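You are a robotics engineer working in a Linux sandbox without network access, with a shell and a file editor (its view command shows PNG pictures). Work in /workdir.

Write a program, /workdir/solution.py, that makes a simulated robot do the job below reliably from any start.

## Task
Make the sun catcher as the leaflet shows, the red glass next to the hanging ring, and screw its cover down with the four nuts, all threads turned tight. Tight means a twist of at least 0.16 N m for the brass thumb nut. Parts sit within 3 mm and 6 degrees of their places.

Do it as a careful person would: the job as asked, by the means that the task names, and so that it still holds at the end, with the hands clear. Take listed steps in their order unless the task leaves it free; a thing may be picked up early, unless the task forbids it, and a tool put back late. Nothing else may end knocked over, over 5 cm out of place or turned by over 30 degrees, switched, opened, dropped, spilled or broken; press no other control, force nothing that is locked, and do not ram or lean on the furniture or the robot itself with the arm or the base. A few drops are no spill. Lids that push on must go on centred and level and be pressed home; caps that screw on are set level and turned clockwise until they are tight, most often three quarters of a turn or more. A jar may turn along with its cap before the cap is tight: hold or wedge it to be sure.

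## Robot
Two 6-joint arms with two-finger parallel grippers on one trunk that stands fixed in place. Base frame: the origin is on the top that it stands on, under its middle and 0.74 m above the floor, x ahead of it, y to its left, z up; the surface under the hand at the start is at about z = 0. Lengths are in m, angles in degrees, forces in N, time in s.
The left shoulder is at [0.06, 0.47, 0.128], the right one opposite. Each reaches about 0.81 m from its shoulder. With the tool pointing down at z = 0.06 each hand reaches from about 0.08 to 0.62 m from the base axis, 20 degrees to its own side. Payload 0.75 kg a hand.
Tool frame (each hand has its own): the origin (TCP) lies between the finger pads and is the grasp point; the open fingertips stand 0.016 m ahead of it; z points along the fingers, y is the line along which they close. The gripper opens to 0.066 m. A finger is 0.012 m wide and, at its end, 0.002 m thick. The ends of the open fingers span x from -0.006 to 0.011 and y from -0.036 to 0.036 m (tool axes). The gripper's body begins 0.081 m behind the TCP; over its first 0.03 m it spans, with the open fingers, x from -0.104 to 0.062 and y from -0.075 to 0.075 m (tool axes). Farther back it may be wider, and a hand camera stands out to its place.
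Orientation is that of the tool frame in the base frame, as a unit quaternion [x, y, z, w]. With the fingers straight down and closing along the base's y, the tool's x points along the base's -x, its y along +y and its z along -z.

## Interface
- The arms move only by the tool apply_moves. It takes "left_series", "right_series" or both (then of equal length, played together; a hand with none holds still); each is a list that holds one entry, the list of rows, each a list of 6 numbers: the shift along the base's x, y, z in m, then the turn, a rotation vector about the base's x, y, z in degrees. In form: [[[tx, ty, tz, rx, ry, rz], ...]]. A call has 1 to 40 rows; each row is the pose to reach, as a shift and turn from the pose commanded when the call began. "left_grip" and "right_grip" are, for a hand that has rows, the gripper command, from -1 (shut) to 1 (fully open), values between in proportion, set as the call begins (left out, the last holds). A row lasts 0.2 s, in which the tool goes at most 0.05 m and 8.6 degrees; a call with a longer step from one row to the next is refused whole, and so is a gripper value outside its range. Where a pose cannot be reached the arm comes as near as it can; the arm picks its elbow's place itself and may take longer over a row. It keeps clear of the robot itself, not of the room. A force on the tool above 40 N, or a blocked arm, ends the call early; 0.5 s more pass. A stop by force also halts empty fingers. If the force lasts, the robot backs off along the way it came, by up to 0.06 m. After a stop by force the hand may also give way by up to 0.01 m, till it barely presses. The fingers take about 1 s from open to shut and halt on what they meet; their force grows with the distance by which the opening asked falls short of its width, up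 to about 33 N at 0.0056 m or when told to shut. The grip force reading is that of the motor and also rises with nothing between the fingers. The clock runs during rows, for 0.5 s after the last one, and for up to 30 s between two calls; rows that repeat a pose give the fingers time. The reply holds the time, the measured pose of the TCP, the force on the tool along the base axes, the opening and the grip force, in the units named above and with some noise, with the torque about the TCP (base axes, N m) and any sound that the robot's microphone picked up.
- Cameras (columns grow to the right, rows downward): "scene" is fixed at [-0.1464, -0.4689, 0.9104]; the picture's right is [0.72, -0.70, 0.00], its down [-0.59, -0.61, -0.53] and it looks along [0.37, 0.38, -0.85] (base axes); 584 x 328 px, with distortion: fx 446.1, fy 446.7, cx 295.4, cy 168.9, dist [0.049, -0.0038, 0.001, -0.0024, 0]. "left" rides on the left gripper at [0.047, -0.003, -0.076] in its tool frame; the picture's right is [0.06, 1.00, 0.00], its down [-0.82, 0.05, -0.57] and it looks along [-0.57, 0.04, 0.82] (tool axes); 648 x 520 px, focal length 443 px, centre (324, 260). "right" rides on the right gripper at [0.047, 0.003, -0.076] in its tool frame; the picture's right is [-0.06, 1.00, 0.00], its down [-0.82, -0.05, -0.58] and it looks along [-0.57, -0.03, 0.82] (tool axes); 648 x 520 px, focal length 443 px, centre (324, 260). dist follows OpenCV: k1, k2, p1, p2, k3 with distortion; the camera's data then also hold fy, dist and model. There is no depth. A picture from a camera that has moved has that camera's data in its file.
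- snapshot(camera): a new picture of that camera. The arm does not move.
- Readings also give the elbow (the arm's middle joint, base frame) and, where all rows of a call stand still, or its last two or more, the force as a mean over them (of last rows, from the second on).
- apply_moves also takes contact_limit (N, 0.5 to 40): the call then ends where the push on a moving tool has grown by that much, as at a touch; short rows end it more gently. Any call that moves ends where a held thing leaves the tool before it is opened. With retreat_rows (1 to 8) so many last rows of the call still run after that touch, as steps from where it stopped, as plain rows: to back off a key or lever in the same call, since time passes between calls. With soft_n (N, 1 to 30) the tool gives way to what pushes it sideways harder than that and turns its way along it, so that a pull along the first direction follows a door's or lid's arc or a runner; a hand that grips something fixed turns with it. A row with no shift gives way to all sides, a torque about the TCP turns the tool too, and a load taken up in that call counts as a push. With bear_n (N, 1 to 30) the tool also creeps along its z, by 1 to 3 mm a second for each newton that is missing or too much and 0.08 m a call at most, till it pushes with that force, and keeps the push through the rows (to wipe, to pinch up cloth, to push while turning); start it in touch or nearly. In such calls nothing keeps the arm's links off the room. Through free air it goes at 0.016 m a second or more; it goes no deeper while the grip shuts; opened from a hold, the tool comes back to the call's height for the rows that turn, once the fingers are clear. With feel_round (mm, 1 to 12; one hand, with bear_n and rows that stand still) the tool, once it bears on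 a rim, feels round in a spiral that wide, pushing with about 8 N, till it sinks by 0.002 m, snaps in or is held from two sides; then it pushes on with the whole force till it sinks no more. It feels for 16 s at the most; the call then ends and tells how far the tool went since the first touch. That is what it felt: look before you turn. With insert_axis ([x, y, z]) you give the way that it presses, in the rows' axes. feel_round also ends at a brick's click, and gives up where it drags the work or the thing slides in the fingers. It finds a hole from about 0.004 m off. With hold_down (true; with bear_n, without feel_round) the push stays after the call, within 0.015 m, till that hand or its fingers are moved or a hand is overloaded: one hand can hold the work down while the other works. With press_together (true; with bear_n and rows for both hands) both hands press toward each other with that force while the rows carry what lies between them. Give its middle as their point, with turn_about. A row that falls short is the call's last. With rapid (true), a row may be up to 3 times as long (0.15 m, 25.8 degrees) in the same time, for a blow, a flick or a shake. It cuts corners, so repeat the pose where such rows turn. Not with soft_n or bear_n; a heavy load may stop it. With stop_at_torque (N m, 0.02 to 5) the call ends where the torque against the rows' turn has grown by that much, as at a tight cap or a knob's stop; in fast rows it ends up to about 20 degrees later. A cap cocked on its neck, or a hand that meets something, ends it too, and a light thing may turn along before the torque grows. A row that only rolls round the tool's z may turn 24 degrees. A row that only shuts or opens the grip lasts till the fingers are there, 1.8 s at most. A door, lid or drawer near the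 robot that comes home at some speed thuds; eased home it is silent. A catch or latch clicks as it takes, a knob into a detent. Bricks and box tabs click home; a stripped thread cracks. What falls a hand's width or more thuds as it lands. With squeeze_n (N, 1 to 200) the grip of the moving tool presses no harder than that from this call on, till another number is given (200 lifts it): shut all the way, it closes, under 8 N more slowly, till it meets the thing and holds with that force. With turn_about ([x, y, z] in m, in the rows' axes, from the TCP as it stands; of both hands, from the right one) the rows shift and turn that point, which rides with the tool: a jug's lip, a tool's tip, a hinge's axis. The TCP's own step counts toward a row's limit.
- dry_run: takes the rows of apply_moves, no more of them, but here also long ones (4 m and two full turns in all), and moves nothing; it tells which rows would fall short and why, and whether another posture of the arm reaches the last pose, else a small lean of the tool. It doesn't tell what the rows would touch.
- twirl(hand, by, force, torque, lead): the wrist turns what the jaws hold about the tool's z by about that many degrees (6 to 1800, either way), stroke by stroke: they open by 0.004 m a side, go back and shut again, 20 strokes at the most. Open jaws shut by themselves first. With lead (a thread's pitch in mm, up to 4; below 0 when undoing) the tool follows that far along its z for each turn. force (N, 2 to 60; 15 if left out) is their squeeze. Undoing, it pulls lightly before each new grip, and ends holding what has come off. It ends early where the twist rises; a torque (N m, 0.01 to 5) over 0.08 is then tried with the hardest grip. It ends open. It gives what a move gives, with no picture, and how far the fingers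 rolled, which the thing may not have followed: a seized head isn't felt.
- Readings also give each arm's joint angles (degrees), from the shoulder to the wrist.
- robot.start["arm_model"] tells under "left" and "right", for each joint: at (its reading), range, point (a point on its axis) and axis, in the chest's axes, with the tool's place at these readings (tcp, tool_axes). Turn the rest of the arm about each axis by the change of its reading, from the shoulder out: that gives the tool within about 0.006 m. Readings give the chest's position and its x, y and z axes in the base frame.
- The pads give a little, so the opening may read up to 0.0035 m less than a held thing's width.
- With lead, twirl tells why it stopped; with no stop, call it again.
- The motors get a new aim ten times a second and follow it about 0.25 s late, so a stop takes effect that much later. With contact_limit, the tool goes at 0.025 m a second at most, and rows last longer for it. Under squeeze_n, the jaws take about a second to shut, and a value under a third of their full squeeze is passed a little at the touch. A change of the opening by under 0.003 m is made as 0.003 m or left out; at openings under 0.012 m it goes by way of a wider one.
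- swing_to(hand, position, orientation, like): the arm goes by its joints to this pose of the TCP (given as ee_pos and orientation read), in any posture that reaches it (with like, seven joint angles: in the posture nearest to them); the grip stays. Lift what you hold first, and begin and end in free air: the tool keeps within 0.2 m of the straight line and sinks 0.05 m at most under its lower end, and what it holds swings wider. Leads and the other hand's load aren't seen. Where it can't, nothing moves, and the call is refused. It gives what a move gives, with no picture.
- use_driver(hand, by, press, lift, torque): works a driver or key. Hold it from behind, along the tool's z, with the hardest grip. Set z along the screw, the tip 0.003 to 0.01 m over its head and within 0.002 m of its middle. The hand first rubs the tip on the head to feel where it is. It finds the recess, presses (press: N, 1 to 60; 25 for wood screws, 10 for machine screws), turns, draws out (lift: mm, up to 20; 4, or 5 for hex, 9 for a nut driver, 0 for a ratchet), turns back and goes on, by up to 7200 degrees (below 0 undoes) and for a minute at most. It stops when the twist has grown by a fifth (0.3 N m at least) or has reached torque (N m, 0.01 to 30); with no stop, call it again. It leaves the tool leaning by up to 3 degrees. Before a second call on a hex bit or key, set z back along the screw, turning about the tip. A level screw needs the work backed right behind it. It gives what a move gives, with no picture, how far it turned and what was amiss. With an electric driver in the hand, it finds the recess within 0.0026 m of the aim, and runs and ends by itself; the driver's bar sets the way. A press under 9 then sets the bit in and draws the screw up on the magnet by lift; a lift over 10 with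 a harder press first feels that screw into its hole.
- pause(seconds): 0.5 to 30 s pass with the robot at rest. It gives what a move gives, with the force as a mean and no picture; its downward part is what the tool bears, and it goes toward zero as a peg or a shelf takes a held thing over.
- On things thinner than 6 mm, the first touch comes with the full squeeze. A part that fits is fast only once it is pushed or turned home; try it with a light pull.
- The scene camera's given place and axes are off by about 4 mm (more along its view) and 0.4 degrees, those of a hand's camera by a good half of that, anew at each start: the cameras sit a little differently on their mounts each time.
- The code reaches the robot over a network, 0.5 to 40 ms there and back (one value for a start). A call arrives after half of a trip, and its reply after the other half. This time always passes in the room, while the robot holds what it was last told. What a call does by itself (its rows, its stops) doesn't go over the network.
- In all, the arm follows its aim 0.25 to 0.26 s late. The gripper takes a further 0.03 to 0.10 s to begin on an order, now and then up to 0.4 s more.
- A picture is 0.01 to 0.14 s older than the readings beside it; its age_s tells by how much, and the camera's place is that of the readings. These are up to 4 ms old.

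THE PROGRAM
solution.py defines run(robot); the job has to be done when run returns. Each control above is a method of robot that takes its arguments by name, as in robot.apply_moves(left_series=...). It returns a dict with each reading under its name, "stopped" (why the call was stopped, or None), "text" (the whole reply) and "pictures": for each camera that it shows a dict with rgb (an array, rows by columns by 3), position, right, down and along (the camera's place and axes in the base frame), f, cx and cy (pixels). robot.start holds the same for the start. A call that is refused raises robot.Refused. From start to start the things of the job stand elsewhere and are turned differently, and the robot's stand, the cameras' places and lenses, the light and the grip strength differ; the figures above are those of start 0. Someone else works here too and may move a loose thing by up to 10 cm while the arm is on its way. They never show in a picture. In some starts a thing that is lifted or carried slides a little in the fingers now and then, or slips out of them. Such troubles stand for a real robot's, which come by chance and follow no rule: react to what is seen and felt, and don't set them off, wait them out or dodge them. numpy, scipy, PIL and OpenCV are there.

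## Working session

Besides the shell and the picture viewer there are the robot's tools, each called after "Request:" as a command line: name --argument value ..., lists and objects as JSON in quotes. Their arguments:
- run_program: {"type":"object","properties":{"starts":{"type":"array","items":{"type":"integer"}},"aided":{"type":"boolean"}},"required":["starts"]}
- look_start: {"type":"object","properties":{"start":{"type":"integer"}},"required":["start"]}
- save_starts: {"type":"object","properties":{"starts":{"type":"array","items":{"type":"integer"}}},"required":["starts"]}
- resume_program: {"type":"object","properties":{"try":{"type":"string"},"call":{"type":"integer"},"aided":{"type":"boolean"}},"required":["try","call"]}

Start 0 reads:
clock: 0.0
left_ee_pos: [0.3495, 0.0399, 0.2081]
left_orientation: [0.004, 1.0, 0.01, -0.007]
left_wrist_force: [0.7, -1.0, 0.6]
left_ft_torque: [-0.01, 0.0, -0.01]
left_grip_width: 0.066
left_grip_force: 0.1
left_joint angles: [56.0, 39.1, 0.0, 34.5, 0.1, 107.8, 55.5]
left_elbow: [0.1919, 0.2751, 0.3231]
right_ee_pos: [0.3596, -0.3324, 0.2705]
right_orientation: [0.0, 1.0, -0.004, -0.009]
right_wrist_force: [0.0, -0.1, 1.0]
right_ft_torque: [-0.03, 0.05, 0.0]
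right_grip_width: 0.066
right_grip_force: 0.0
right_joint angles: [24.7, -4.5, 0.0, 87.1, -0.1, 98.5, 24.6]
right_elbow: [0.093, -0.4551, 0.4319]
chest position: [-0.0002, -0.0001, 0.1278]
chest axes: [[1.0, 0.0, 0.0], [0.0, 1.0, 0.0], [0.0, 0.0, 1.0]]
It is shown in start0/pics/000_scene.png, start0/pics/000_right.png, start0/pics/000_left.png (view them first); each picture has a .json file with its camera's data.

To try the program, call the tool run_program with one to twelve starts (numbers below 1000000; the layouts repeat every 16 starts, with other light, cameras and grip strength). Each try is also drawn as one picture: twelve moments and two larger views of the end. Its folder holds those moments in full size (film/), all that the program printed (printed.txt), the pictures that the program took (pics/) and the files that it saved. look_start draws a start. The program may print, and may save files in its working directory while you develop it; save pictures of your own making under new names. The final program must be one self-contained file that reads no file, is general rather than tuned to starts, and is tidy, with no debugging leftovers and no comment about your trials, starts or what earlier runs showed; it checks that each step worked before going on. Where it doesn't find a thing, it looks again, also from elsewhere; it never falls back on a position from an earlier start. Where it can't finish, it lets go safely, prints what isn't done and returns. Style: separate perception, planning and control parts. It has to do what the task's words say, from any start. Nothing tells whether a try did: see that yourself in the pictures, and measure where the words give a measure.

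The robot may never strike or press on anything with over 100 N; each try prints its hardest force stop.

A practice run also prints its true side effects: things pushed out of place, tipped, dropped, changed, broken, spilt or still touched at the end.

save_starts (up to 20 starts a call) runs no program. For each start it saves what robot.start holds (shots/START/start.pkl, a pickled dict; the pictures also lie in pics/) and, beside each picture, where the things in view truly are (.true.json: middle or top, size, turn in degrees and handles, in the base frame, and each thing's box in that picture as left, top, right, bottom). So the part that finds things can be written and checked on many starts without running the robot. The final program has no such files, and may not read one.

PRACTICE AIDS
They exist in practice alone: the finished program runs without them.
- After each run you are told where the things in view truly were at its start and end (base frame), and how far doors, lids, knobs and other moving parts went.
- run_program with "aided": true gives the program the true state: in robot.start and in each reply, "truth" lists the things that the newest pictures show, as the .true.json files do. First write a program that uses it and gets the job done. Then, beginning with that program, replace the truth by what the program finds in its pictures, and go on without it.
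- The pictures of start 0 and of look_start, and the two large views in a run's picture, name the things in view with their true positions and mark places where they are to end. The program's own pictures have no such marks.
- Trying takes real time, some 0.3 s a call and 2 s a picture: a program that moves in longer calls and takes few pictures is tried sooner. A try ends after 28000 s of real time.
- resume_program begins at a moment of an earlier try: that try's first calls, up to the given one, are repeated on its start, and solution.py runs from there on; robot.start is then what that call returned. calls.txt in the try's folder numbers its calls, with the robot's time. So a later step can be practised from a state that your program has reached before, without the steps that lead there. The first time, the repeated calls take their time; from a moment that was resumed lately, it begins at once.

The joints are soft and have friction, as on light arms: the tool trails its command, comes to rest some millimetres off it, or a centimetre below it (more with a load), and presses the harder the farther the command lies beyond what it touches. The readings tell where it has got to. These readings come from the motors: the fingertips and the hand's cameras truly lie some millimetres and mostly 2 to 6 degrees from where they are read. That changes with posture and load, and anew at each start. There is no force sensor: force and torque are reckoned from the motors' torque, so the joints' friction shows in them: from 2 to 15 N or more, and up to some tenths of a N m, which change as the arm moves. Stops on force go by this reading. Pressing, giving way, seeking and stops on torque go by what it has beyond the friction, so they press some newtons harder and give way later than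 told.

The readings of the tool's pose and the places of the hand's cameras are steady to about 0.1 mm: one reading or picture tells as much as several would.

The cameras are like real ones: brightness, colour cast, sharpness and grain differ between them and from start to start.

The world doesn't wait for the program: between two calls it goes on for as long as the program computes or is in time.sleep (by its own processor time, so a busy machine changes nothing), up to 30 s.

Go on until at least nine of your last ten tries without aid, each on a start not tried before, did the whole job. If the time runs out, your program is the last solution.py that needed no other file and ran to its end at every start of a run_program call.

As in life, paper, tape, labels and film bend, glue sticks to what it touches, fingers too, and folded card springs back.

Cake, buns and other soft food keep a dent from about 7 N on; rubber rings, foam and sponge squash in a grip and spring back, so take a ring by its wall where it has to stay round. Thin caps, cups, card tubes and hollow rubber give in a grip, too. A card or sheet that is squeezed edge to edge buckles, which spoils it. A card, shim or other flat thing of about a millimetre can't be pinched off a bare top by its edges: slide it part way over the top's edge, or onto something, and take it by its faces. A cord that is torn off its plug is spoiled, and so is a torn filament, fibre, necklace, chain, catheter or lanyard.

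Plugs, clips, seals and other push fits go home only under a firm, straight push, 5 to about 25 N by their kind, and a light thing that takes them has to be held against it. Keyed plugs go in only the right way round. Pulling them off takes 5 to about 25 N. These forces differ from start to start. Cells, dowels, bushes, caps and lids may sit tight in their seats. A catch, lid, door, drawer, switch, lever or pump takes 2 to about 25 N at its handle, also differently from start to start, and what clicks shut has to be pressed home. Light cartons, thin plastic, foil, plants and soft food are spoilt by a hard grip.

```bash
cd /workdir; ls -laR . | head -50; cat start0/pics/*.json; nproc; python3 -V
```

```text
.:
total 16
drwxr-xr-x  4 agent agent 4096 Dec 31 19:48 .
drwxr-xr-x 22 root  root  4096 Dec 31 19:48 ..
drwxr-xr-x  2 agent agent 4096 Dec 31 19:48 pics
drwxr-xr-x  3 agent agent 4096 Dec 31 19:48 start0

./pics:
total 8
drwxr-xr-x 2 agent agent 4096 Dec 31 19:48 .
drwxr-xr-x 4 agent agent 4096 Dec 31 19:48 ..

./start0:
total 12
drwxr-xr-x 3 agent agent 4096 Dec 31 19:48 .
drwxr-xr-x 4 agent agent 4096 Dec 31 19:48 ..
drwxr-xr-x 2 agent agent 4096 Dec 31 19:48 pics

./start0/pics:
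total 1036
drwxr-xr-x 2 agent agent   4096 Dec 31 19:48 .
drwxr-xr-x 3 agent agent   4096 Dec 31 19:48 ..
-rw-r--r-- 1 agent agent    196 Jan  1  1970 000_left.json
-rw-r--r-- 1 agent agent 372209 Jan  1  1970 000_left.png
-rw-r--r-- 1 agent agent    201 Jan  1  1970 000_right.json
-rw-r--r-- 1 agent agent 335763 Jan  1  1970 000_right.png
-rw-r--r-- 1 agent agent    275 Jan  1  1970 000_scene.json
-rw-r--r-- 1 agent agent 328525 Jan  1  1970 000_scene.png
{"position": [0.3045, 0.0366, 0.2844], "right": [-0.0515, 0.9985, 0.0205], "down": [0.8252, 0.031, 0.564], "along": [0.5625, 0.0459, -0.8256], "f": 443.1, "cx": 324.0, "cy": 260.0, "age_s": 0.023}{"position": [0.3138, -0.3283, 0.3468], "right": [0.0585, 0.9982, -0.0105], "down": [0.8261, -0.0425, 0.5619], "along": [0.5604, -0.0415, -0.8271], "f": 443.1, "cx": 324.0, "cy": 260.0, "age_s": 0.048}{"position": [-0.1464, -0.4689, 0.9104], "right": [0.7171, -0.697, 0.0], "down": [-0.5901, -0.6072, -0.532], "along": [0.3708, 0.3815, -0.8467], "f": 446.1, "cx": 295.4, "cy": 168.9, "fy": 446.7, "dist": [0.049, -0.0038, 0.001, -0.0024, 0], "model": "radial", "age_s": 0.054}2
Python 3.13.15
```

View /workdir/start0/pics/000_scene.png

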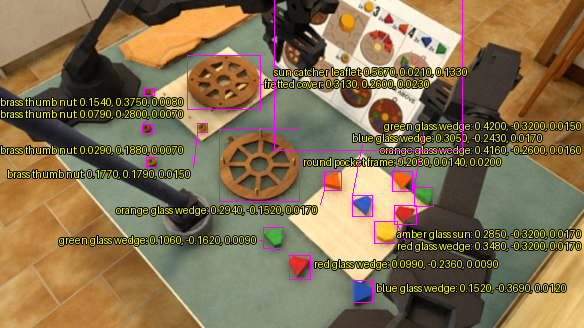

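View /workdir/start0/pics/000_left.png

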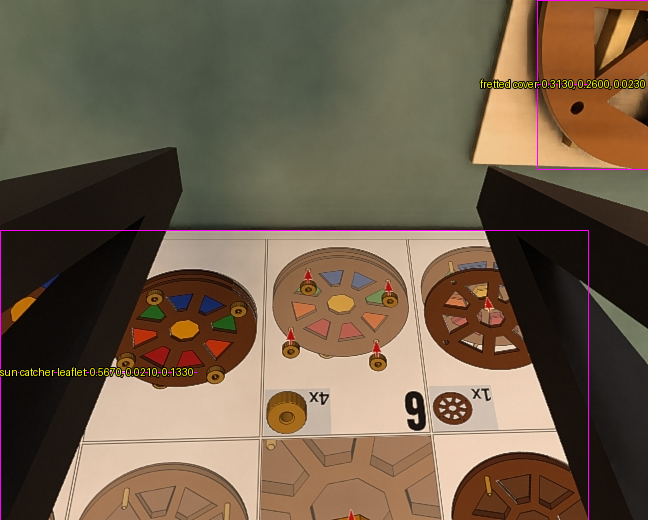

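View /workdir/start0/pics/000_right.png

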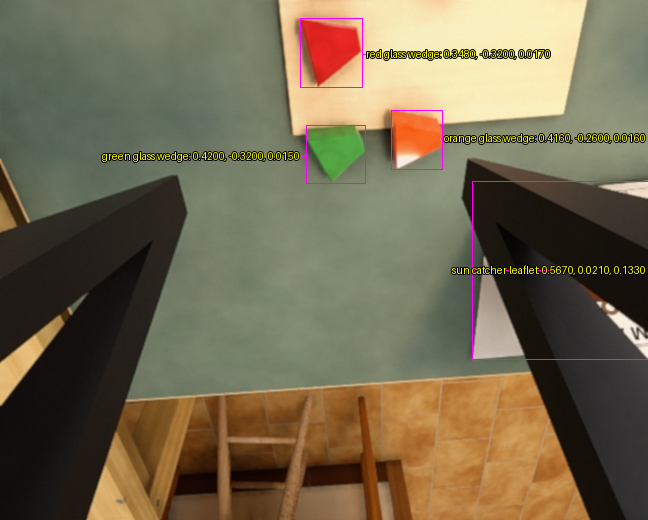

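Request:
save_starts --starts '[0,1,2,3,4,5,6,7,8,9,10,11,12,13,14,15]'

```text
shots/0: start.pkl, pics/000_scene.true.json, pics/000_right.true.json, pics/000_left.true.json
shots/1: start.pkl, pics/000_scene.true.json, pics/000_right.true.json, pics/000_left.true.json
shots/2: start.pkl, pics/000_scene.true.json, pics/000_right.true.json, pics/000_left.true.json
shots/3: start.pkl, pics/000_scene.true.json, pics/000_right.true.json, pics/000_left.true.json
shots/4: start.pkl, pics/000_scene.true.json, pics/000_right.true.json, pics/000_left.true.json
shots/5: start.pkl, pics/000_scene.true.json, pics/000_right.true.json, pics/000_left.true.json
shots/6: start.pkl, pics/000_scene.true.json, pics/000_right.true.json, pics/000_left.true.json
shots/7: start.pkl, pics/000_scene.true.json, pics/000_right.true.json, pics/000_left.true.json
shots/8: start.pkl, pics/000_scene.true.json, pics/000_right.true.json, pics/000_left.true.json
shots/9: start.pkl, pics/000_scene.true.json, pics/000_right.true.json, pics/000_left.true.json
shots/10: start.pkl, pics/000_scene.true.json, pics/000_right.true.json, pics/000_left.true.json
shots/11: start.pkl, pics/000_scene.true.json, pics/000_right.true.json, pics/000_left.true.json
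shots/12: start.pkl, pics/000_scene.true.json, pics/000_right.true.json, pics/000_left.true.json
shots/13: start.pkl, pics/000_scene.true.json, pics/000_right.true.json, pics/000_left.true.json
shots/14: start.pkl, pics/000_scene.true.json, pics/000_right.true.json, pics/000_left.true.json
shots/15: start.pkl, pics/000_scene.true.json, pics/000_right.true.json, pics/000_left.true.json
```

Request:
look_start --start 1

```text
clock: 0.0
left_ee_pos: [0.3484, 0.0483, 0.2083]
left_orientation: [0.004, 1.0, 0.01, -0.007]
left_wrist_force: [-0.7, -0.5, 0.3]
left_ft_torque: [0.02, 0.01, 0.0]
left_grip_width: 0.066
left_grip_force: 0.1
left_joint angles: [55.6, 36.0, 0.0, 40.0, 0.1, 105.3, 55.1]
left_elbow: [0.187, 0.285, 0.3358]
right_ee_pos: [0.3013, -0.1854, 0.2606]
right_orientation: [-0.002, 1.0, -0.008, -0.006]
right_wrist_force: [-0.1, 0.0, -0.2]
right_ft_torque: [0.0, -0.02, 0.05]
right_grip_width: 0.066
right_grip_force: 0.0
right_joint angles: [49.7, 3.9, 0.0, 79.1, 0.0, 98.2, 49.5]
right_elbow: [0.112, -0.4088, 0.4227]
chest position: [0.0001, 0.0, 0.1279]
chest axes: [[1.0, 0.0, 0.0], [0.0, 1.0, 0.0], [0.0, 0.0, 1.0]]
pictures: runs/002_start1/pics/000_scene.png, runs/002_start1/pics/000_right.png, runs/002_start1/pics/000_left.png
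```

```bash
cd /workdir; ls shots/0 shots/0/pics; cat shots/0/pics/000_scene.true.json | python3 -m json.tool | head -300; python3 -c "
import pickle
d=pickle.load(open('shots/0/start.pkl','rb'))
for k,v in d.items():
    if k=='pictures':
        for c,p in v.items(): print(c,{a:(b if a!='rgb' else b.shape) for a,b in p.items()})
    else: print(k,repr(v))
"
```

```text
shots/0:
pics
start.pkl

shots/0/pics:
000_left.json
000_left.png
000_left.true.json
000_right.json
000_right.png
000_right.true.json
000_scene.json
000_scene.png
000_scene.true.json
{
    "time_s": 0.0,
    "things": [
        {
            "name": "round pocket frame",
            "centre": [
                0.208,
                0.014,
                0.02
            ],
            "size": [
                0.19,
                0.211,
                0.04
            ],
            "yaw": 0.0,
            "tilt": 0,
            "foot_top_z": [
                0.0,
                0.04
            ],
            "box": [
                219,
                129,
                299,
                201
            ]
        },
        {
            "name": "amber glass sun",
            "centre": [
                0.285,
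                -0.32,
                0.017
            ],
            "size": [
                0.042,
                0.042,
                0.018
            ],
            "yaw": -80.0,
            "tilt": 0,
            "foot_top_z": [
                0.008,
                0.026
            ],
            "box": [
                374,
                221,
                397,
                243
            ]
        },
        {
            "name": "orange glass wedge",
            "centre": [
                0.294,
                -0.152,
                0.017
            ],
            "size": [
                0.035,
                0.044,
                0.018
            ],
            "yaw": -37.0,
            "tilt": 0,
            "foot_top_z": [
                0.008,
                0.026
            ],
            "box": [
                324,
                171,
                341,
                190
            ]
        },
        {
            "name": "red glass wedge",
            "centre": [
                0.348,
                -0.32,
                0.017
            ],
            "size": [
                0.035,
                0.044,
                0.018
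            ],
            "yaw": -79.0,
            "tilt": 0,
            "foot_top_z": [
                0.008,
                0.026
            ],
            "box": [
                394,
                205,
                416,
                224
            ]
        },
        {
            "name": "red glass wedge",
            "centre": [
                0.099,
                -0.236,
                0.009
            ],
            "size": [
                0.035,
                0.044,
                0.018
            ],
            "yaw": -82.0,
            "tilt": 0,
            "foot_top_z": [
                0.0,
                0.018
            ],
            "box": [
                289,
                255,
                310,
                279
            ]
        },
        {
            "name": "orange glass wedge",
            "centre": [
                0.416,
                -0.26,
                0.016
            ],
            "size": [
                0.035,
                0.044,
                0.018
            ],
            "yaw": -84.0,
            "tilt": 19,
            "foot_top_z": [
                -0.001,
                0.032
            ],
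            "box": [
                392,
                171,
                412,
                191
            ]
        },
        {
            "name": "green glass wedge",
            "centre": [
                0.106,
                -0.162,
                0.009
            ],
            "size": [
                0.035,
                0.044,
                0.018
            ],
            "yaw": 64.0,
            "tilt": 0,
            "foot_top_z": [
                0.0,
                0.018
            ],
            "box": [
                263,
                227,
                283,
                248
            ]
        },
        {
            "name": "blue glass wedge",
            "centre": [
                0.305,
                -0.243,
                0.017
            ],
            "size": [
                0.035,
                0.044,
                0.018
            ],
            "yaw": -180.0,
            "tilt": 0,
            "foot_top_z": [
                0.008,
                0.026
            ],
            "box": [
                352,
                195,
                372,
                216
            ]
        },
        {
            "name": "blue glass wedge",
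            "centre": [
                0.152,
                -0.369,
                0.012
            ],
            "size": [
                0.035,
                0.044,
                0.018
            ],
            "yaw": 136.0,
            "tilt": 18,
            "foot_top_z": [
                -0.004,
                0.029
            ],
            "box": [
                353,
                280,
                372,
                302
            ]
        },
        {
            "name": "green glass wedge",
            "centre": [
                0.42,
                -0.32,
                0.015
            ],
            "size": [
                0.035,
                0.044,
                0.018
            ],
            "yaw": -68.0,
            "tilt": 14,
            "foot_top_z": [
                -0.001,
                0.03
            ],
            "box": [
                414,
                187,
                433,
                206
            ]
        },
        {
            "name": "fretted cover",
            "centre": [
                0.313,
                0.26,
                0.023
            ],
            "size": [
                0.19,
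                0.19,
                0.006
            ],
            "yaw": -90.0,
            "tilt": 0,
            "foot_top_z": [
                0.02,
                0.026
            ],
            "box": [
                187,
                55,
                260,
                109
            ]
        },
        {
            "name": "brass thumb nut",
            "centre": [
                0.154,
                0.375,
                0.008
            ],
            "size": [
                0.023,
                0.023,
                0.013
            ],
            "yaw": -124.0,
            "tilt": 20,
            "foot_top_z": [
                -0.003,
                0.02
            ],
            "box": [
                144,
                88,
                154,
stopped None
text 'clock: 0.0\nleft_ee_pos: [0.3495, 0.0399, 0.2081]\nleft_orientation: [0.004, 1.0, 0.01, -0.007]\nleft_wrist_force: [0.7, -1.0, 0.6]\nleft_ft_torque: [-0.01, 0.0, -0.01]\nleft_grip_width: 0.066\nleft_grip_force: 0.1\nleft_joint angles: [56.0, 39.1, 0.0, 34.5, 0.1, 107.8, 55.5]\nleft_elbow: [0.1919, 0.2751, 0.3231]\nright_ee_pos: [0.3596, -0.3324, 0.2705]\nright_orientation: [0.0, 1.0, -0.004, -0.009]\nright_wrist_force: [0.0, -0.1, 1.0]\nright_ft_torque: [-0.03, 0.05, 0.0]\nright_grip_width: 0.066\nright_grip_force: 0.0\nright_joint angles: [24.7, -4.5, 0.0, 87.1, -0.1, 98.5, 24.6]\nright_elbow: [0.093, -0.4551, 0.4319]\nchest position: [-0.0002, -0.0001, 0.1278]\nchest axes: [[1.0, 0.0, 0.0], [0.0, 1.0, 0.0], [0.0, 0.0, 1.0]]'
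clock 0.0
left_ee_pos [0.3495, 0.0399, 0.2081]
left_orientation [0.004, 1.0, 0.01, -0.007]
left_wrist_force [0.7, -1.0, 0.6]
left_ft_torque [-0.01, 0.0, -0.01]
left_grip_width 0.066
left_grip_force 0.1
left_joint angles [56.0, 39.1, 0.0, 34.5, 0.1, 107.8, 55.5]
left_elbow [0.1919, 0.2751, 0.3231]
right_ee_pos [0.3596, -0.3324, 0.2705]
right_orientation [0.0, 1.0, -0.004, -0.009]
right_wrist_force [0.0, -0.1, 1.0]
right_ft_torque [-0.03, 0.05, 0.0]
right_grip_width 0.066
right_grip_force 0.0
right_joint angles [24.7, -4.5, 0.0, 87.1, -0.1, 98.5, 24.6]
right_elbow [0.093, -0.4551, 0.4319]
chest position [-0.0002, -0.0001, 0.1278]
chest axes [[1.0, 0.0, 0.0], [0.0, 1.0, 0.0], [0.0, 0.0, 1.0]]
scene {'position': array([-0.1464, -0.4689,  0.9104]), 'right': array([ 0.7171, -0.697 ,  0.    ]), 'down': array([-0.5901, -0.6072, -0.532 ]), 'along': array([ 0.3708,  0.3815, -0.8467]), 'f': 446.1, 'cx': 295.4, 'cy': 168.9, 'fy': 446.7, 'dist': array([ 0.049 , -0.0038,  0.001 , -0.0024,  0.    ]), 'model': 'radial', 'age_s': 0.054, 'rgb': (328, 584, 3)}
right {'position': array([ 0.3138, -0.3283,  0.3468]), 'right': array([ 0.0585,  0.9982, -0.0105]), 'down': array([ 0.8261, -0.0425,  0.5619]), 'along': array([ 0.5604, -0.0415, -0.8271]), 'f': 443.1, 'cx': 324.0, 'cy': 260.0, 'age_s': 0.048, 'rgb': (520, 648, 3)}
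left {'position': array([0.3045, 0.0366, 0.2844]), 'right': array([-0.0515,  0.9985,  0.0205]), 'down': array([0.8252, 0.031 , 0.564 ]), 'along': array([ 0.5625,  0.0459, -0.8256]), 'f': 443.1, 'cx': 324.0, 'cy': 260.0, 'age_s': 0.023, 'rgb': (520, 648, 3)}
arm_model {'left': {'at': [56.03, 39.12, 0.0, 34.53, 0.07, 107.79, 55.49], 'range': [[-175.0, 175.0], [-104.0, 70.0], [0.0, 0.0], [2.0, 178.0], [-175.0, 175.0], [-105.0, 126.0], [-175.0, 175.0]], 'point': [[0.06, 0.47, -0.048], [0.06, 0.47, 0.0], [0.06, 0.47, 0.0], [0.1916, 0.2747, 0.1952], [0.2988, 0.1156, 0.2515], [0.3524, 0.036, 0.2797], [0.3509, 0.0381, 0.175]], 'axis': [[0.0, 0.0, -1.0], [0.8293, 0.5588, 0.0], [0.0, 0.0, 0.0], [0.8293, 0.5588, 0.0], [-0.5362, 0.7958, -0.2815], [0.8295, 0.5585, -0.0012], [0.015, -0.0201, 0.9997]], 'slides': [False, False, False, False, False, False, False], 'tcp': [0.3495, 0.04, 0.08], 'tool_axes': [[-0.9999, 0.0088, 0.0144], [0.009, 0.9998, 0.02], [-0.0142, 0.0201, -0.9997]]}, 'right': {'at': [24.69, -4.48, 0.0, 87.14, -0.06, 98.46, 24.61], 'range': [[-175.0, 175.0], [-104.0, 70.0], [0.0, 0.0], [2.0, 178.0], [-175.0, 175.0], [-105.0, 126.0], [-175.0, 175.0]], 'point': [[0.06, -0.47, -0.048], [0.06, -0.47, 0.0], [0.06, -0.47, 0.0], [0.0927, -0.455, 0.3038], [0.2729, -0.3721, 0.3293], [0.363, -0.3307, 0.3421], [0.3612, -0.3316, 0.2374]], 'axis': [[0.0, 0.0, 1.0], [-0.4177, 0.9086, 0.0], [0.0, 0.0, 0.0], [-0.4177, 0.9086, 0.0], [0.9011, 0.4143, 0.1277], [-0.4176, 0.9086, -0.001], [-0.0174, -0.0091, -0.9998]], 'slides': [False, False, False, False, False, False, False], 'tcp': [0.3596, -0.3325, 0.1424], 'tool_axes': [[-0.9999, -0.0004, 0.0166], [-0.0006, 1.0, -0.0091], [-0.0166, -0.0091, -0.9998]]}}
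```

View /workdir/runs/002_start1/pics/000_scene.png

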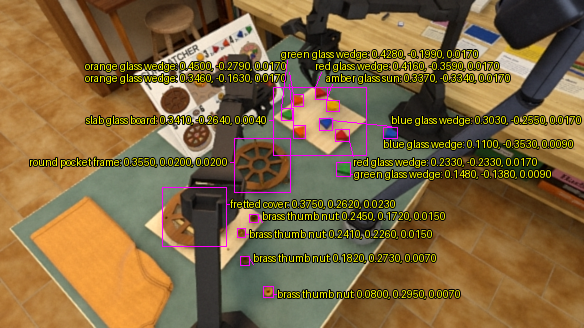

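```bash
cd /workdir; mkdir -p dev; cat > dev/mont.py <<'E'
import pickle,numpy as np,cv2,json
for g in range(4):
    ims=[]
    for s in range(4*g,4*g+4):
        d=pickle.load(open(f'shots/{s}/start.pkl','rb'))
        p=d['pictures']['scene']
        im=p['rgb'][:,:,::-1].copy()
        print(s,im.shape,p['position'],p['along'],p['f'],p.get('dist'),[ (d['pictures'][c]['rgb'].shape,d['pictures'][c]['f']) for c in ('left','right')])
        im=cv2.resize(im,(876,int(876*im.shape[0]/im.shape[1])),interpolation=cv2.INTER_CUBIC)
        c=np.zeros((520,876,3),np.uint8); c[:min(520,im.shape[0])]=im[:520]
        cv2.putText(c,str(s),(10,30),0,1,(255,255,255),2)
        ims.append(c)
    cv2.imwrite(f'dev/m{g}.png',np.vstack([np.hstack(ims[:2]),np.hstack(ims[2:])]))
for s in range(16):
    seen={}
    for c in ('scene','left','right'):
        for t in json.load(open(f'shots/{s}/pics/000_{c}.true.json'))['things']:
            seen[(t['name'],tuple(t['centre']))]=t
    print('---',s)
    for k,t in sorted(seen.items()):
        print(t['name'][:18],t['centre'],t['size'] if 'wedge' not in t['name'] and 'nut' not in t['name'] else '',t['yaw'],t['tilt'] or '',{a:b for a,b in t.items() if a not in('name','centre','size','yaw','tilt','box','foot_top_z')} or '')
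E
python3 dev/mont.py
```

```text
0 (328, 584, 3) [-0.1464 -0.4689  0.9104] [ 0.3708  0.3815 -0.8467] 446.1 [ 0.049  -0.0038  0.001  -0.0024  0.    ] [((520, 648, 3), 443.1), ((520, 648, 3), 443.1)]
1 (328, 584, 3) [-0.1395  0.4607  0.8807] [ 0.3722 -0.4569 -0.8079] 349.3 [ 0.049  -0.0038  0.001  -0.0024  0.    ] [((520, 648, 3), 443.1), ((520, 648, 3), 443.1)]
2 (328, 584, 3) [-0.2943  0.7693  0.9423] [ 0.4391 -0.5861 -0.681 ] 446.1 [ 0.049  -0.0038  0.001  -0.0024  0.    ] [((520, 648, 3), 443.1), ((520, 648, 3), 443.1)]
3 (328, 584, 3) [-0.3689  0.8984  0.9616] [ 0.3798 -0.6826 -0.6243] 446.1 [ 0.049  -0.0038  0.001  -0.0024  0.    ] [((520, 648, 3), 443.1), ((520, 648, 3), 443.1)]
4 (328, 584, 3) [ 0.0108 -0.9541  0.9193] [ 0.1995  0.6951 -0.6907] 446.1 [ 0.049  -0.0038  0.001  -0.0024  0.    ] [((520, 648, 3), 443.1), ((520, 648, 3), 443.1)]
5 (328, 584, 3) [-0.4942  0.948   1.3106] [ 0.4013 -0.576  -0.7121] 446.1 [ 0.049  -0.0038  0.001  -0.0024  0.    ] [((520, 648, 3), 443.1), ((520, 648, 3), 443.1)]
6 (328, 584, 3) [-0.1133  0.5257  0.7926] [ 0.3788 -0.591  -0.7122] 340.5 [ 0.049  -0.0038  0.001  -0.0024  0.    ] [((520, 648, 3), 443.1), ((520, 648, 3), 443.1)]
7 (328, 584, 3) [-0.7059  1.0343  1.0557] [ 0.516  -0.6402 -0.5691] 446.1 [ 0.049  -0.0038  0.001  -0.0024  0.    ] [((520, 648, 3), 443.1), ((520, 648, 3), 443.1)]
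8 (328, 584, 3) [0.006  0.1443 1.0993] [ 0.2072 -0.2272 -0.9516] 311.3 [ 0.049  -0.0038  0.001  -0.0024  0.    ] [((520, 648, 3), 443.1), ((520, 648, 3), 443.1)]
9 (328, 584, 3) [-0.487   0.794   1.4159] [ 0.4304 -0.4907 -0.7577] 446.1 [ 0.049  -0.0038  0.001  -0.0024  0.    ] [((520, 648, 3), 443.1), ((520, 648, 3), 443.1)]
10 (328, 584, 3) [-0.0823  0.7083  1.1218] [ 0.2568 -0.5361 -0.8041] 446.1 [ 0.049  -0.0038  0.001  -0.0024  0.    ] [((520, 648, 3), 443.1), ((520, 648, 3), 443.1)]
11 (328, 584, 3) [-0.3411 -0.6389  0.6407] [ 0.6371  0.5616 -0.5279] 446.1 [ 0.049  -0.0038  0.001  -0.0024  0.    ] [((520, 648, 3), 443.1), ((520, 648, 3), 443.1)]
12 (328, 584, 3) [-0.0245 -0.7478  1.1322] [ 0.2381  0.5173 -0.822 ] 446.1 [ 0.049  -0.0038  0.001  -0.0024  0.    ] [((520, 648, 3), 443.1), ((520, 648, 3), 443.1)]
13 (328, 584, 3) [-0.279  -0.5568  0.7904] [ 0.5489  0.4344 -0.7142] 418.3 [ 0.049  -0.0038  0.001  -0.0024  0.    ] [((520, 648, 3), 443.1), ((520, 648, 3), 443.1)]
14 (328, 584, 3) [-0.2909 -0.6119  0.6189] [ 0.5845  0.6013 -0.5447] 446.1 [ 0.049  -0.0038  0.001  -0.0024  0.    ] [((520, 648, 3), 443.1), ((520, 648, 3), 443.1)]
15 (328, 584, 3) [-0.6094  1.139   1.1452] [ 0.4733 -0.6648 -0.578 ] 446.1 [ 0.049  -0.0038  0.001  -0.0024  0.    ] [((520, 648, 3), 443.1), ((520, 648, 3), 443.1)]
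--- 0
amber glass sun [0.285, -0.32, 0.017] [0.042, 0.042, 0.018] -80.0  
blue glass wedge [0.152, -0.369, 0.012]  136.0 18 
blue glass wedge [0.305, -0.243, 0.017]  -180.0  
brass thumb nut [0.029, 0.188, 0.007]  -143.0  
brass thumb nut [0.079, 0.28, 0.007]  77.0  
brass thumb nut [0.154, 0.375, 0.008]  -124.0 20 
brass thumb nut [0.177, 0.179, 0.015]  -90.0  
fretted cover [0.313, 0.26, 0.023] [0.19, 0.19, 0.006] -90.0  
green glass wedge [0.106, -0.162, 0.009]  64.0  
green glass wedge [0.42, -0.32, 0.015]  -68.0 14 
orange glass wedge [0.294, -0.152, 0.017]  -37.0  
orange glass wedge [0.416, -0.26, 0.016]  -84.0 19 
red glass wedge [0.099, -0.236, 0.009]  -82.0  
red glass wedge [0.348, -0.32, 0.017]  -79.0  
round pocket frame [0.208, 0.014, 0.02] [0.19, 0.211, 0.04] 0.0  
sun catcher leafle [0.567, 0.021, 0.133] [0.42, 0.193, 0.265] -89.0  
--- 1
amber glass sun [0.337, -0.334, 0.017] [0.042, 0.042, 0.018] -83.0  
blue glass wedge [0.11, -0.353, 0.009]  15.0  
blue glass wedge [0.303, -0.255, 0.017]  75.0  
brass thumb nut [0.08, 0.295, 0.007]  163.0  
brass thumb nut [0.182, 0.273, 0.007]  -105.0  
brass thumb nut [0.241, 0.226, 0.015]  -86.0  
brass thumb nut [0.245, 0.172, 0.015]  -86.0  
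fretted cover [0.375, 0.262, 0.023] [0.19, 0.19, 0.006] -86.0  
green glass wedge [0.148, -0.138, 0.009]  110.0  
green glass wedge [0.428, -0.199, 0.017]  -17.0  
orange glass wedge [0.346, -0.163, 0.017]  -34.0  
orange glass wedge [0.45, -0.279, 0.017]  40.0  
red glass wedge [0.233, -0.233, 0.017]  -114.0  
red glass wedge [0.416, -0.359, 0.017]  152.0  
round pocket frame [0.355, 0.02, 0.02] [0.19, 0.211, 0.04] 95.0  
slab glass board [0.341, -0.264, 0.004] [0.21, 0.25, 0.008] -93.0  
--- 2
amber glass sun [0.302, -0.354, 0.016] [0.042, 0.042, 0.018] 31.0 23 
blue glass wedge [0.101, -0.339, 0.009]  -61.0  
blue glass wedge [0.345, -0.271, 0.017]  89.0  
brass thumb nut [0.088, 0.225, 0.007]  130.0  
brass thumb nut [0.131, 0.309, 0.007]  -18.0  
brass thumb nut [0.23, 0.244, 0.015]  -91.0  
fretted cover [0.366, 0.268, 0.023] [0.19, 0.19, 0.006] -91.0  
fretwork board [0.338, 0.269, 0.01] [0.21, 0.26, 0.02] -91.0  
green glass wedge [0.201, -0.135, 0.014]  3.0 21 
green glass wedge [0.428, -0.137, 0.014]  57.0 20 
orange glass wedge [0.332, -0.164, 0.017]  169.0  
orange glass wedge [0.39, -0.211, 0.017]  -155.0  
red glass wedge [0.018, -0.186, 0.009]  116.0  
red glass wedge [0.423, -0.295, 0.017]  -152.0  
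round pocket frame [0.299, 0.024, 0.02] [0.19, 0.211, 0.04] -101.0  
slab glass board [0.325, -0.247, 0.004] [0.21, 0.25, 0.008] -95.0  
--- 3
amber glass sun [0.287, -0.37, 0.014] [0.042, 0.042, 0.018] -134.0 14 
blue glass wedge [0.158, -0.342, 0.017]  -152.0 21 
blue glass wedge [0.307, -0.237, 0.017]  13.0  
brass thumb nut [0.025, 0.167, 0.007]  148.0  
brass thumb nut [0.031, 0.214, 0.007]  -59.0  
brass thumb nut [0.125, 0.31, 0.007]  103.0  
fretted cover [0.313, 0.26, 0.023] [0.19, 0.19, 0.006] -90.0  
green glass wedge [0.101, -0.17, 0.009]  150.0  
green glass wedge [0.424, -0.171, 0.013]  -104.0 20 
orange glass wedge [0.369, -0.25, 0.017]  -2.0  
orange glass wedge [0.426, -0.273, 0.013]  9.0 16 
red glass wedge [-0.001, -0.159, 0.009]  107.0  
red glass wedge [0.395, -0.368, 0.013]  158.0 20 
round pocket frame [0.296, 0.014, 0.02] [0.19, 0.211, 0.04] 75.0  
slab glass board [0.285, -0.25, 0.004] [0.21, 0.25, 0.008] -90.0  
sun catcher leafle [0.565, -0.025, 0.133] [0.42, 0.193, 0.265] -88.0  
--- 4
amber glass sun [0.294, -0.276, 0.017] [0.042, 0.042, 0.018] -87.0  
blue glass wedge [0.272, -0.34, 0.017]  -6.0  
blue glass wedge [0.427, -0.314, 0.017]  -35.0  
brass thumb nut [0.058, 0.275, 0.007]  -47.0  
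brass thumb nut [0.088, 0.228, 0.007]  -21.0  
brass thumb nut [0.107, 0.164, 0.007]  71.0  
brass thumb nut [0.191, 0.329, 0.007]  155.0  
fretted cover [0.377, 0.289, 0.023] [0.19, 0.19, 0.006] -94.0  
fretwork board [0.349, 0.291, 0.01] [0.21, 0.26, 0.02] -94.0  
green glass wedge [0.201, -0.153, 0.012]  -30.0 17 
green glass wedge [0.461, -0.16, 0.017]  150.0  
orange glass wedge [0.381, -0.146, 0.017]  138.0  
orange glass wedge [0.479, -0.238, 0.016]  -89.0 21 
red glass wedge [0.036, -0.169, 0.009]  93.0  
red glass wedge [0.414, -0.234, 0.017]  3.0  
round pocket frame [0.341, 0.007, 0.02] [0.19, 0.211, 0.04] -95.0  
--- 5
amber glass sun [0.33, -0.359, 0.016] [0.042, 0.042, 0.018] -102.0 22 
blue glass wedge [0.102, -0.331, 0.009]  177.0  
blue glass wedge [0.338, -0.258, 0.017]  112.0  
brass thumb nut [0.06, 0.26, 0.007]  -23.0  
brass thumb nut [0.157, 0.151, 0.007]  118.0  
brass thumb nut [0.161, 0.22, 0.007]  -142.0  
fretted cover [0.377, 0.263, 0.023] [0.19, 0.19, 0.006] -94.0  
fretwork board [0.349, 0.265, 0.01] [0.21, 0.26, 0.02] -94.0  
green glass wedge [0.149, -0.242, 0.009]  -174.0  
green glass wedge [0.479, -0.171, 0.012]  -105.0 15 
orange glass wedge [0.3, -0.138, 0.015]  -77.0 22 
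orange glass wedge [0.478, -0.288, 0.012]  89.0 16 
red glass wedge [0.165, -0.169, 0.009]  -36.0  
red glass wedge [0.417, -0.272, 0.017]  10.0  
round pocket frame [0.279, 0.011, 0.02] [0.19, 0.211, 0.04] -95.0  
slab glass board [0.335, -0.25, 0.004] [0.21, 0.25, 0.008] -90.0  
--- 6
amber glass sun [0.335, -0.37, 0.017] [0.042, 0.042, 0.018] -80.0  
blue glass wedge [0.276, -0.325, 0.017]  -169.0  
blue glass wedge [0.335, -0.3, 0.017]  168.0  
brass thumb nut [0.129, 0.152, 0.007]  159.0  
brass thumb nut [0.186, 0.153, 0.007]  167.0  
fretted cover [0.384, 0.241, 0.023] [0.19, 0.19, 0.006] -91.0  
fretwork board [0.356, 0.241, 0.01] [0.21, 0.26, 0.02] -91.0  
green glass wedge [0.229, -0.21, 0.017]  -179.0  
green glass wedge [0.439, -0.212, 0.017]  36.0  
orange glass wedge [0.322, -0.178, 0.013]  -144.0 19 
orange glass wedge [0.419, -0.3, 0.017]  -2.0  
red glass wedge [0.063, -0.232, 0.009]  -143.0  
red glass wedge [0.444, -0.392, 0.017]  135.0  
round pocket frame [0.332, -0.031, 0.02] [0.19, 0.211, 0.04] -85.0  
slab glass board [0.335, -0.3, 0.004] [0.21, 0.25, 0.008] -90.0  
sun catcher leafle [0.631, -0.024, 0.133] [0.42, 0.193, 0.265] -92.0  
--- 7
amber glass sun [0.272, -0.397, 0.017] [0.042, 0.042, 0.018] 34.0  
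blue glass wedge [0.203, -0.356, 0.017]  172.0  
blue glass wedge [0.285, -0.3, 0.017]  168.0  
brass thumb nut [0.052, 0.283, 0.007]  -65.0  
brass thumb nut [0.091, 0.161, 0.007]  26.0  
brass thumb nut [0.098, 0.26, 0.007]  161.0  
brass thumb nut [0.177, 0.129, 0.015]  -90.0  
fretted cover [0.313, 0.21, 0.023] [0.19, 0.19, 0.006] -90.0  
green glass wedge [0.143, -0.194, 0.013]  -39.0 21 
green glass wedge [0.405, -0.218, 0.017]  -18.0  
orange glass wedge [0.356, -0.281, 0.017]  -88.0  
orange glass wedge [0.406, -0.414, 0.015]  -106.0 25 
red glass wedge [0.063, -0.249, 0.009]  43.0  
red glass wedge [0.427, -0.288, 0.013]  -5.0 15 
round pocket frame [0.306, -0.039, 0.02] [0.19, 0.211, 0.04] -169.0  
slab glass board [0.285, -0.3, 0.004] [0.21, 0.25, 0.008] -90.0  
--- 8
amber glass sun [0.319, -0.357, 0.017] [0.042, 0.042, 0.018] -15.0  
blue glass wedge [0.161, -0.352, 0.009]  -131.0  
blue glass wedge [0.341, -0.277, 0.017]  168.0  
brass thumb nut [0.093, 0.309, 0.007]  -12.0  
brass thumb nut [0.175, 0.386, 0.007]  -60.0  
brass thumb nut [0.177, 0.218, 0.007]  -105.0  
brass thumb nut [0.253, 0.167, 0.015]  -89.0  
fretted cover [0.387, 0.251, 0.023] [0.19, 0.19, 0.006] -89.0  
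fretwork board [0.359, 0.25, 0.01] [0.21, 0.26, 0.02] -89.0  
green glass wedge [0.135, -0.239, 0.009]  36.0  
green glass wedge [0.41, -0.174, 0.017]  -80.0  
orange glass wedge [0.323, -0.178, 0.017]  46.0  
orange glass wedge [0.425, -0.277, 0.017]  -2.0  
red glass wedge [0.124, -0.134, 0.009]  -100.0  
red glass wedge [0.475, -0.352, 0.014]  179.0 21 
round pocket frame [0.348, 0.008, 0.02] [0.19, 0.211, 0.04] -86.0  
--- 9
amber glass sun [0.328, -0.363, 0.015] [0.042, 0.042, 0.018] -82.0 16 
blue glass wedge [0.203, -0.351, 0.017]  -133.0 37 
blue glass wedge [0.333, -0.249, 0.017]  165.0  
brass thumb nut [0.103, 0.269, 0.007]  -59.0  
brass thumb nut [0.122, 0.188, 0.007]  15.0  
brass thumb nut [0.207, 0.179, 0.008]  -117.0 22 
fretted cover [0.377, 0.253, 0.023] [0.19, 0.19, 0.006] -92.0  
green glass wedge [0.248, -0.236, 0.017]  -104.0  
green glass wedge [0.475, -0.24, 0.013]  154.0 15 
orange glass wedge [0.337, -0.179, 0.017]  -13.0  
orange glass wedge [0.417, -0.253, 0.017]  -5.0  
red glass wedge [0.163, -0.137, 0.009]  161.0  
red glass wedge [0.453, -0.353, 0.017]  76.0  
round pocket frame [0.286, 0.023, 0.02] [0.19, 0.211, 0.04] -86.0  
slab glass board [0.333, -0.249, 0.004] [0.21, 0.25, 0.008] -93.0  
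sun catcher leafle [0.615, -0.005, 0.133] [0.42, 0.193, 0.265] -91.0  
--- 10
amber glass sun [0.321, -0.356, 0.017] [0.042, 0.042, 0.018] 56.0  
blue glass wedge [0.193, -0.34, 0.009]  -91.0  
blue glass wedge [0.352, -0.275, 0.017]  162.0  
brass thumb nut [0.173, 0.154, 0.007]  -121.0  
brass thumb nut [0.233, 0.362, 0.009]  142.0 40 
fretted cover [0.376, 0.254, 0.023] [0.19, 0.19, 0.006] -88.0  
fretwork board [0.348, 0.253, 0.01] [0.21, 0.26, 0.02] -88.0  
green glass wedge [0.229, -0.264, 0.017]  20.0  
green glass wedge [0.425, -0.202, 0.017]  -141.0  
orange glass wedge [0.337, -0.213, 0.017]  94.0  
orange glass wedge [0.473, -0.284, 0.017]  -139.0  
red glass wedge [0.163, -0.129, 0.009]  151.0  
red glass wedge [0.403, -0.325, 0.017]  -14.0  
round pocket frame [0.342, 0.002, 0.02] [0.19, 0.211, 0.04] 167.0  
slab glass board [0.352, -0.275, 0.004] [0.21, 0.25, 0.008] -96.0  
sun catcher leafle [0.622, 0.067, 0.133] [0.42, 0.193, 0.265] -91.0  
--- 11
amber glass sun [0.324, -0.327, 0.017] [0.042, 0.042, 0.018] 168.0  
blue glass wedge [0.265, -0.309, 0.017]  -1.0  
blue glass wedge [0.396, -0.276, 0.017]  -64.0  
brass thumb nut [0.134, 0.257, 0.007]  10.0  
brass thumb nut [0.165, 0.14, 0.007]  -36.0  
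brass thumb nut [0.216, 0.16, 0.015]  -150.0  
fretted cover [0.36, 0.227, 0.023] [0.19, 0.19, 0.006] -90.0  
fretwork board [0.332, 0.227, 0.01] [0.21, 0.26, 0.02] -90.0  
green glass wedge [0.112, -0.202, 0.009]  -77.0  
green glass wedge [0.421, -0.134, 0.014]  85.0 20 
orange glass wedge [0.359, -0.18, 0.017]  -99.0  
orange glass wedge [0.483, -0.272, 0.012]  151.0 14 
red glass wedge [0.194, -0.173, 0.013]  180.0 15 
red glass wedge [0.442, -0.35, 0.017]  47.0  
round pocket frame [0.302, 0.007, 0.02] [0.19, 0.211, 0.04] -91.0  
slab glass board [0.335, -0.25, 0.004] [0.21, 0.25, 0.008] -90.0  
--- 12
amber glass sun [0.335, -0.349, 0.017] [0.042, 0.042, 0.018] -11.0  
blue glass wedge [0.079, -0.342, 0.009]  107.0  
blue glass wedge [0.335, -0.25, 0.017]  168.0  
brass thumb nut [0.076, 0.283, 0.007]  142.0  
brass thumb nut [0.113, 0.166, 0.007]  66.0  
brass thumb nut [0.239, 0.193, 0.015]  -94.0  
brass thumb nut [0.243, 0.367, 0.015]  156.0  
fretted cover [0.38, 0.265, 0.023] [0.19, 0.19, 0.006] -94.0  
green glass wedge [0.241, -0.131, 0.014]  113.0 19 
green glass wedge [0.45, -0.161, 0.017]  -19.0  
orange glass wedge [0.342, -0.173, 0.017]  28.0  
orange glass wedge [0.48, -0.316, 0.009]  176.0  
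red glass wedge [0.104, -0.167, 0.009]  129.0  
red glass wedge [0.453, -0.243, 0.017]  -89.0  
round pocket frame [0.324, 0.028, 0.02] [0.19, 0.211, 0.04] -98.0  
slab glass board [0.335, -0.25, 0.004] [0.21, 0.25, 0.008] -90.0  
--- 13
amber glass sun [0.322, -0.364, 0.015] [0.042, 0.042, 0.018] -45.0 18 
blue glass wedge [0.08, -0.323, 0.009]  122.0  
blue glass wedge [0.329, -0.222, 0.017]  -44.0  
brass thumb nut [0.105, 0.159, 0.007]  -89.0  
brass thumb nut [0.214, 0.262, 0.015]  -38.0  
brass thumb nut [0.221, 0.344, 0.015]  32.0  
brass thumb nut [0.233, 0.22, 0.015]  -88.0  
fretted cover [0.368, 0.251, 0.023] [0.19, 0.19, 0.006] -88.0  
green glass wedge [0.109, -0.175, 0.009]  124.0  
green glass wedge [0.434, -0.187, 0.017]  -87.0  
orange glass wedge [0.311, -0.152, 0.017]  -131.0  
orange glass wedge [0.445, -0.242, 0.017]  -71.0  
red glass wedge [0.187, -0.274, 0.012]  31.0 14 
red glass wedge [0.412, -0.369, 0.014]  -123.0 20 
round pocket frame [0.29, 0.006, 0.02] [0.19, 0.211, 0.04] 178.0  
slab glass board [0.335, -0.25, 0.004] [0.21, 0.25, 0.008] -90.0  
--- 14
amber glass sun [0.292, -0.347, 0.017] [0.042, 0.042, 0.018] -87.0  
blue glass wedge [0.201, -0.32, 0.017]  5.0  
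blue glass wedge [0.298, -0.286, 0.017]  -53.0  
brass thumb nut [0.067, 0.333, 0.007]  47.0  
brass thumb nut [0.192, 0.263, 0.015]  -85.0  
brass thumb nut [0.202, 0.156, 0.015]  -85.0  
fretted cover [0.33, 0.248, 0.023] [0.19, 0.19, 0.006] -85.0  
fretwork board [0.302, 0.246, 0.01] [0.21, 0.26, 0.02] -85.0  
green glass wedge [0.2, -0.137, 0.015]  157.0 15 
green glass wedge [0.392, -0.141, 0.016]  33.0 17 
orange glass wedge [0.281, -0.161, 0.017]  -11.0  
orange glass wedge [0.369, -0.25, 0.017]  -2.0  
red glass wedge [0.114, -0.167, 0.009]  143.0  
red glass wedge [0.419, -0.325, 0.015]  59.0 14 
round pocket frame [0.262, 0.011, 0.02] [0.19, 0.211, 0.04] -94.0  
slab glass board [0.285, -0.25, 0.004] [0.21, 0.25, 0.008] -90.0  
--- 15
amber glass sun [0.381, -0.32, 0.017] [0.042, 0.042, 0.018] 90.0  
blue glass wedge [0.145, -0.313, 0.009]  44.0  
blue glass wedge [0.329, -0.246, 0.017]  171.0  
brass thumb nut [0.127, 0.154, 0.007]  -120.0  
brass thumb nut [0.158, 0.298, 0.007]  4.0  
brass thumb nut [0.163, 0.215, 0.007]  -42.0  
fretted cover [0.382, 0.235, 0.023] [0.19, 0.19, 0.006] -98.0  
fretwork board [0.354, 0.239, 0.01] [0.21, 0.26, 0.02] -98.0  
green glass wedge [0.135, -0.112, 0.009]  59.0  
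green glass wedge [0.448, -0.169, 0.017]  -80.0  
orange glass wedge [0.413, -0.242, 0.017]  1.0  
orange glass wedge [0.475, -0.297, 0.012]  102.0 15 
red glass wedge [0.238, -0.212, 0.017]  -14.0  
red glass wedge [0.288, -0.136, 0.017]  109.0 34 
round pocket frame [0.314, 0.005, 0.02] [0.19, 0.211, 0.04] -90.0  
slab glass board [0.329, -0.246, 0.004] [0.21, 0.25, 0.008] -87.0  
```

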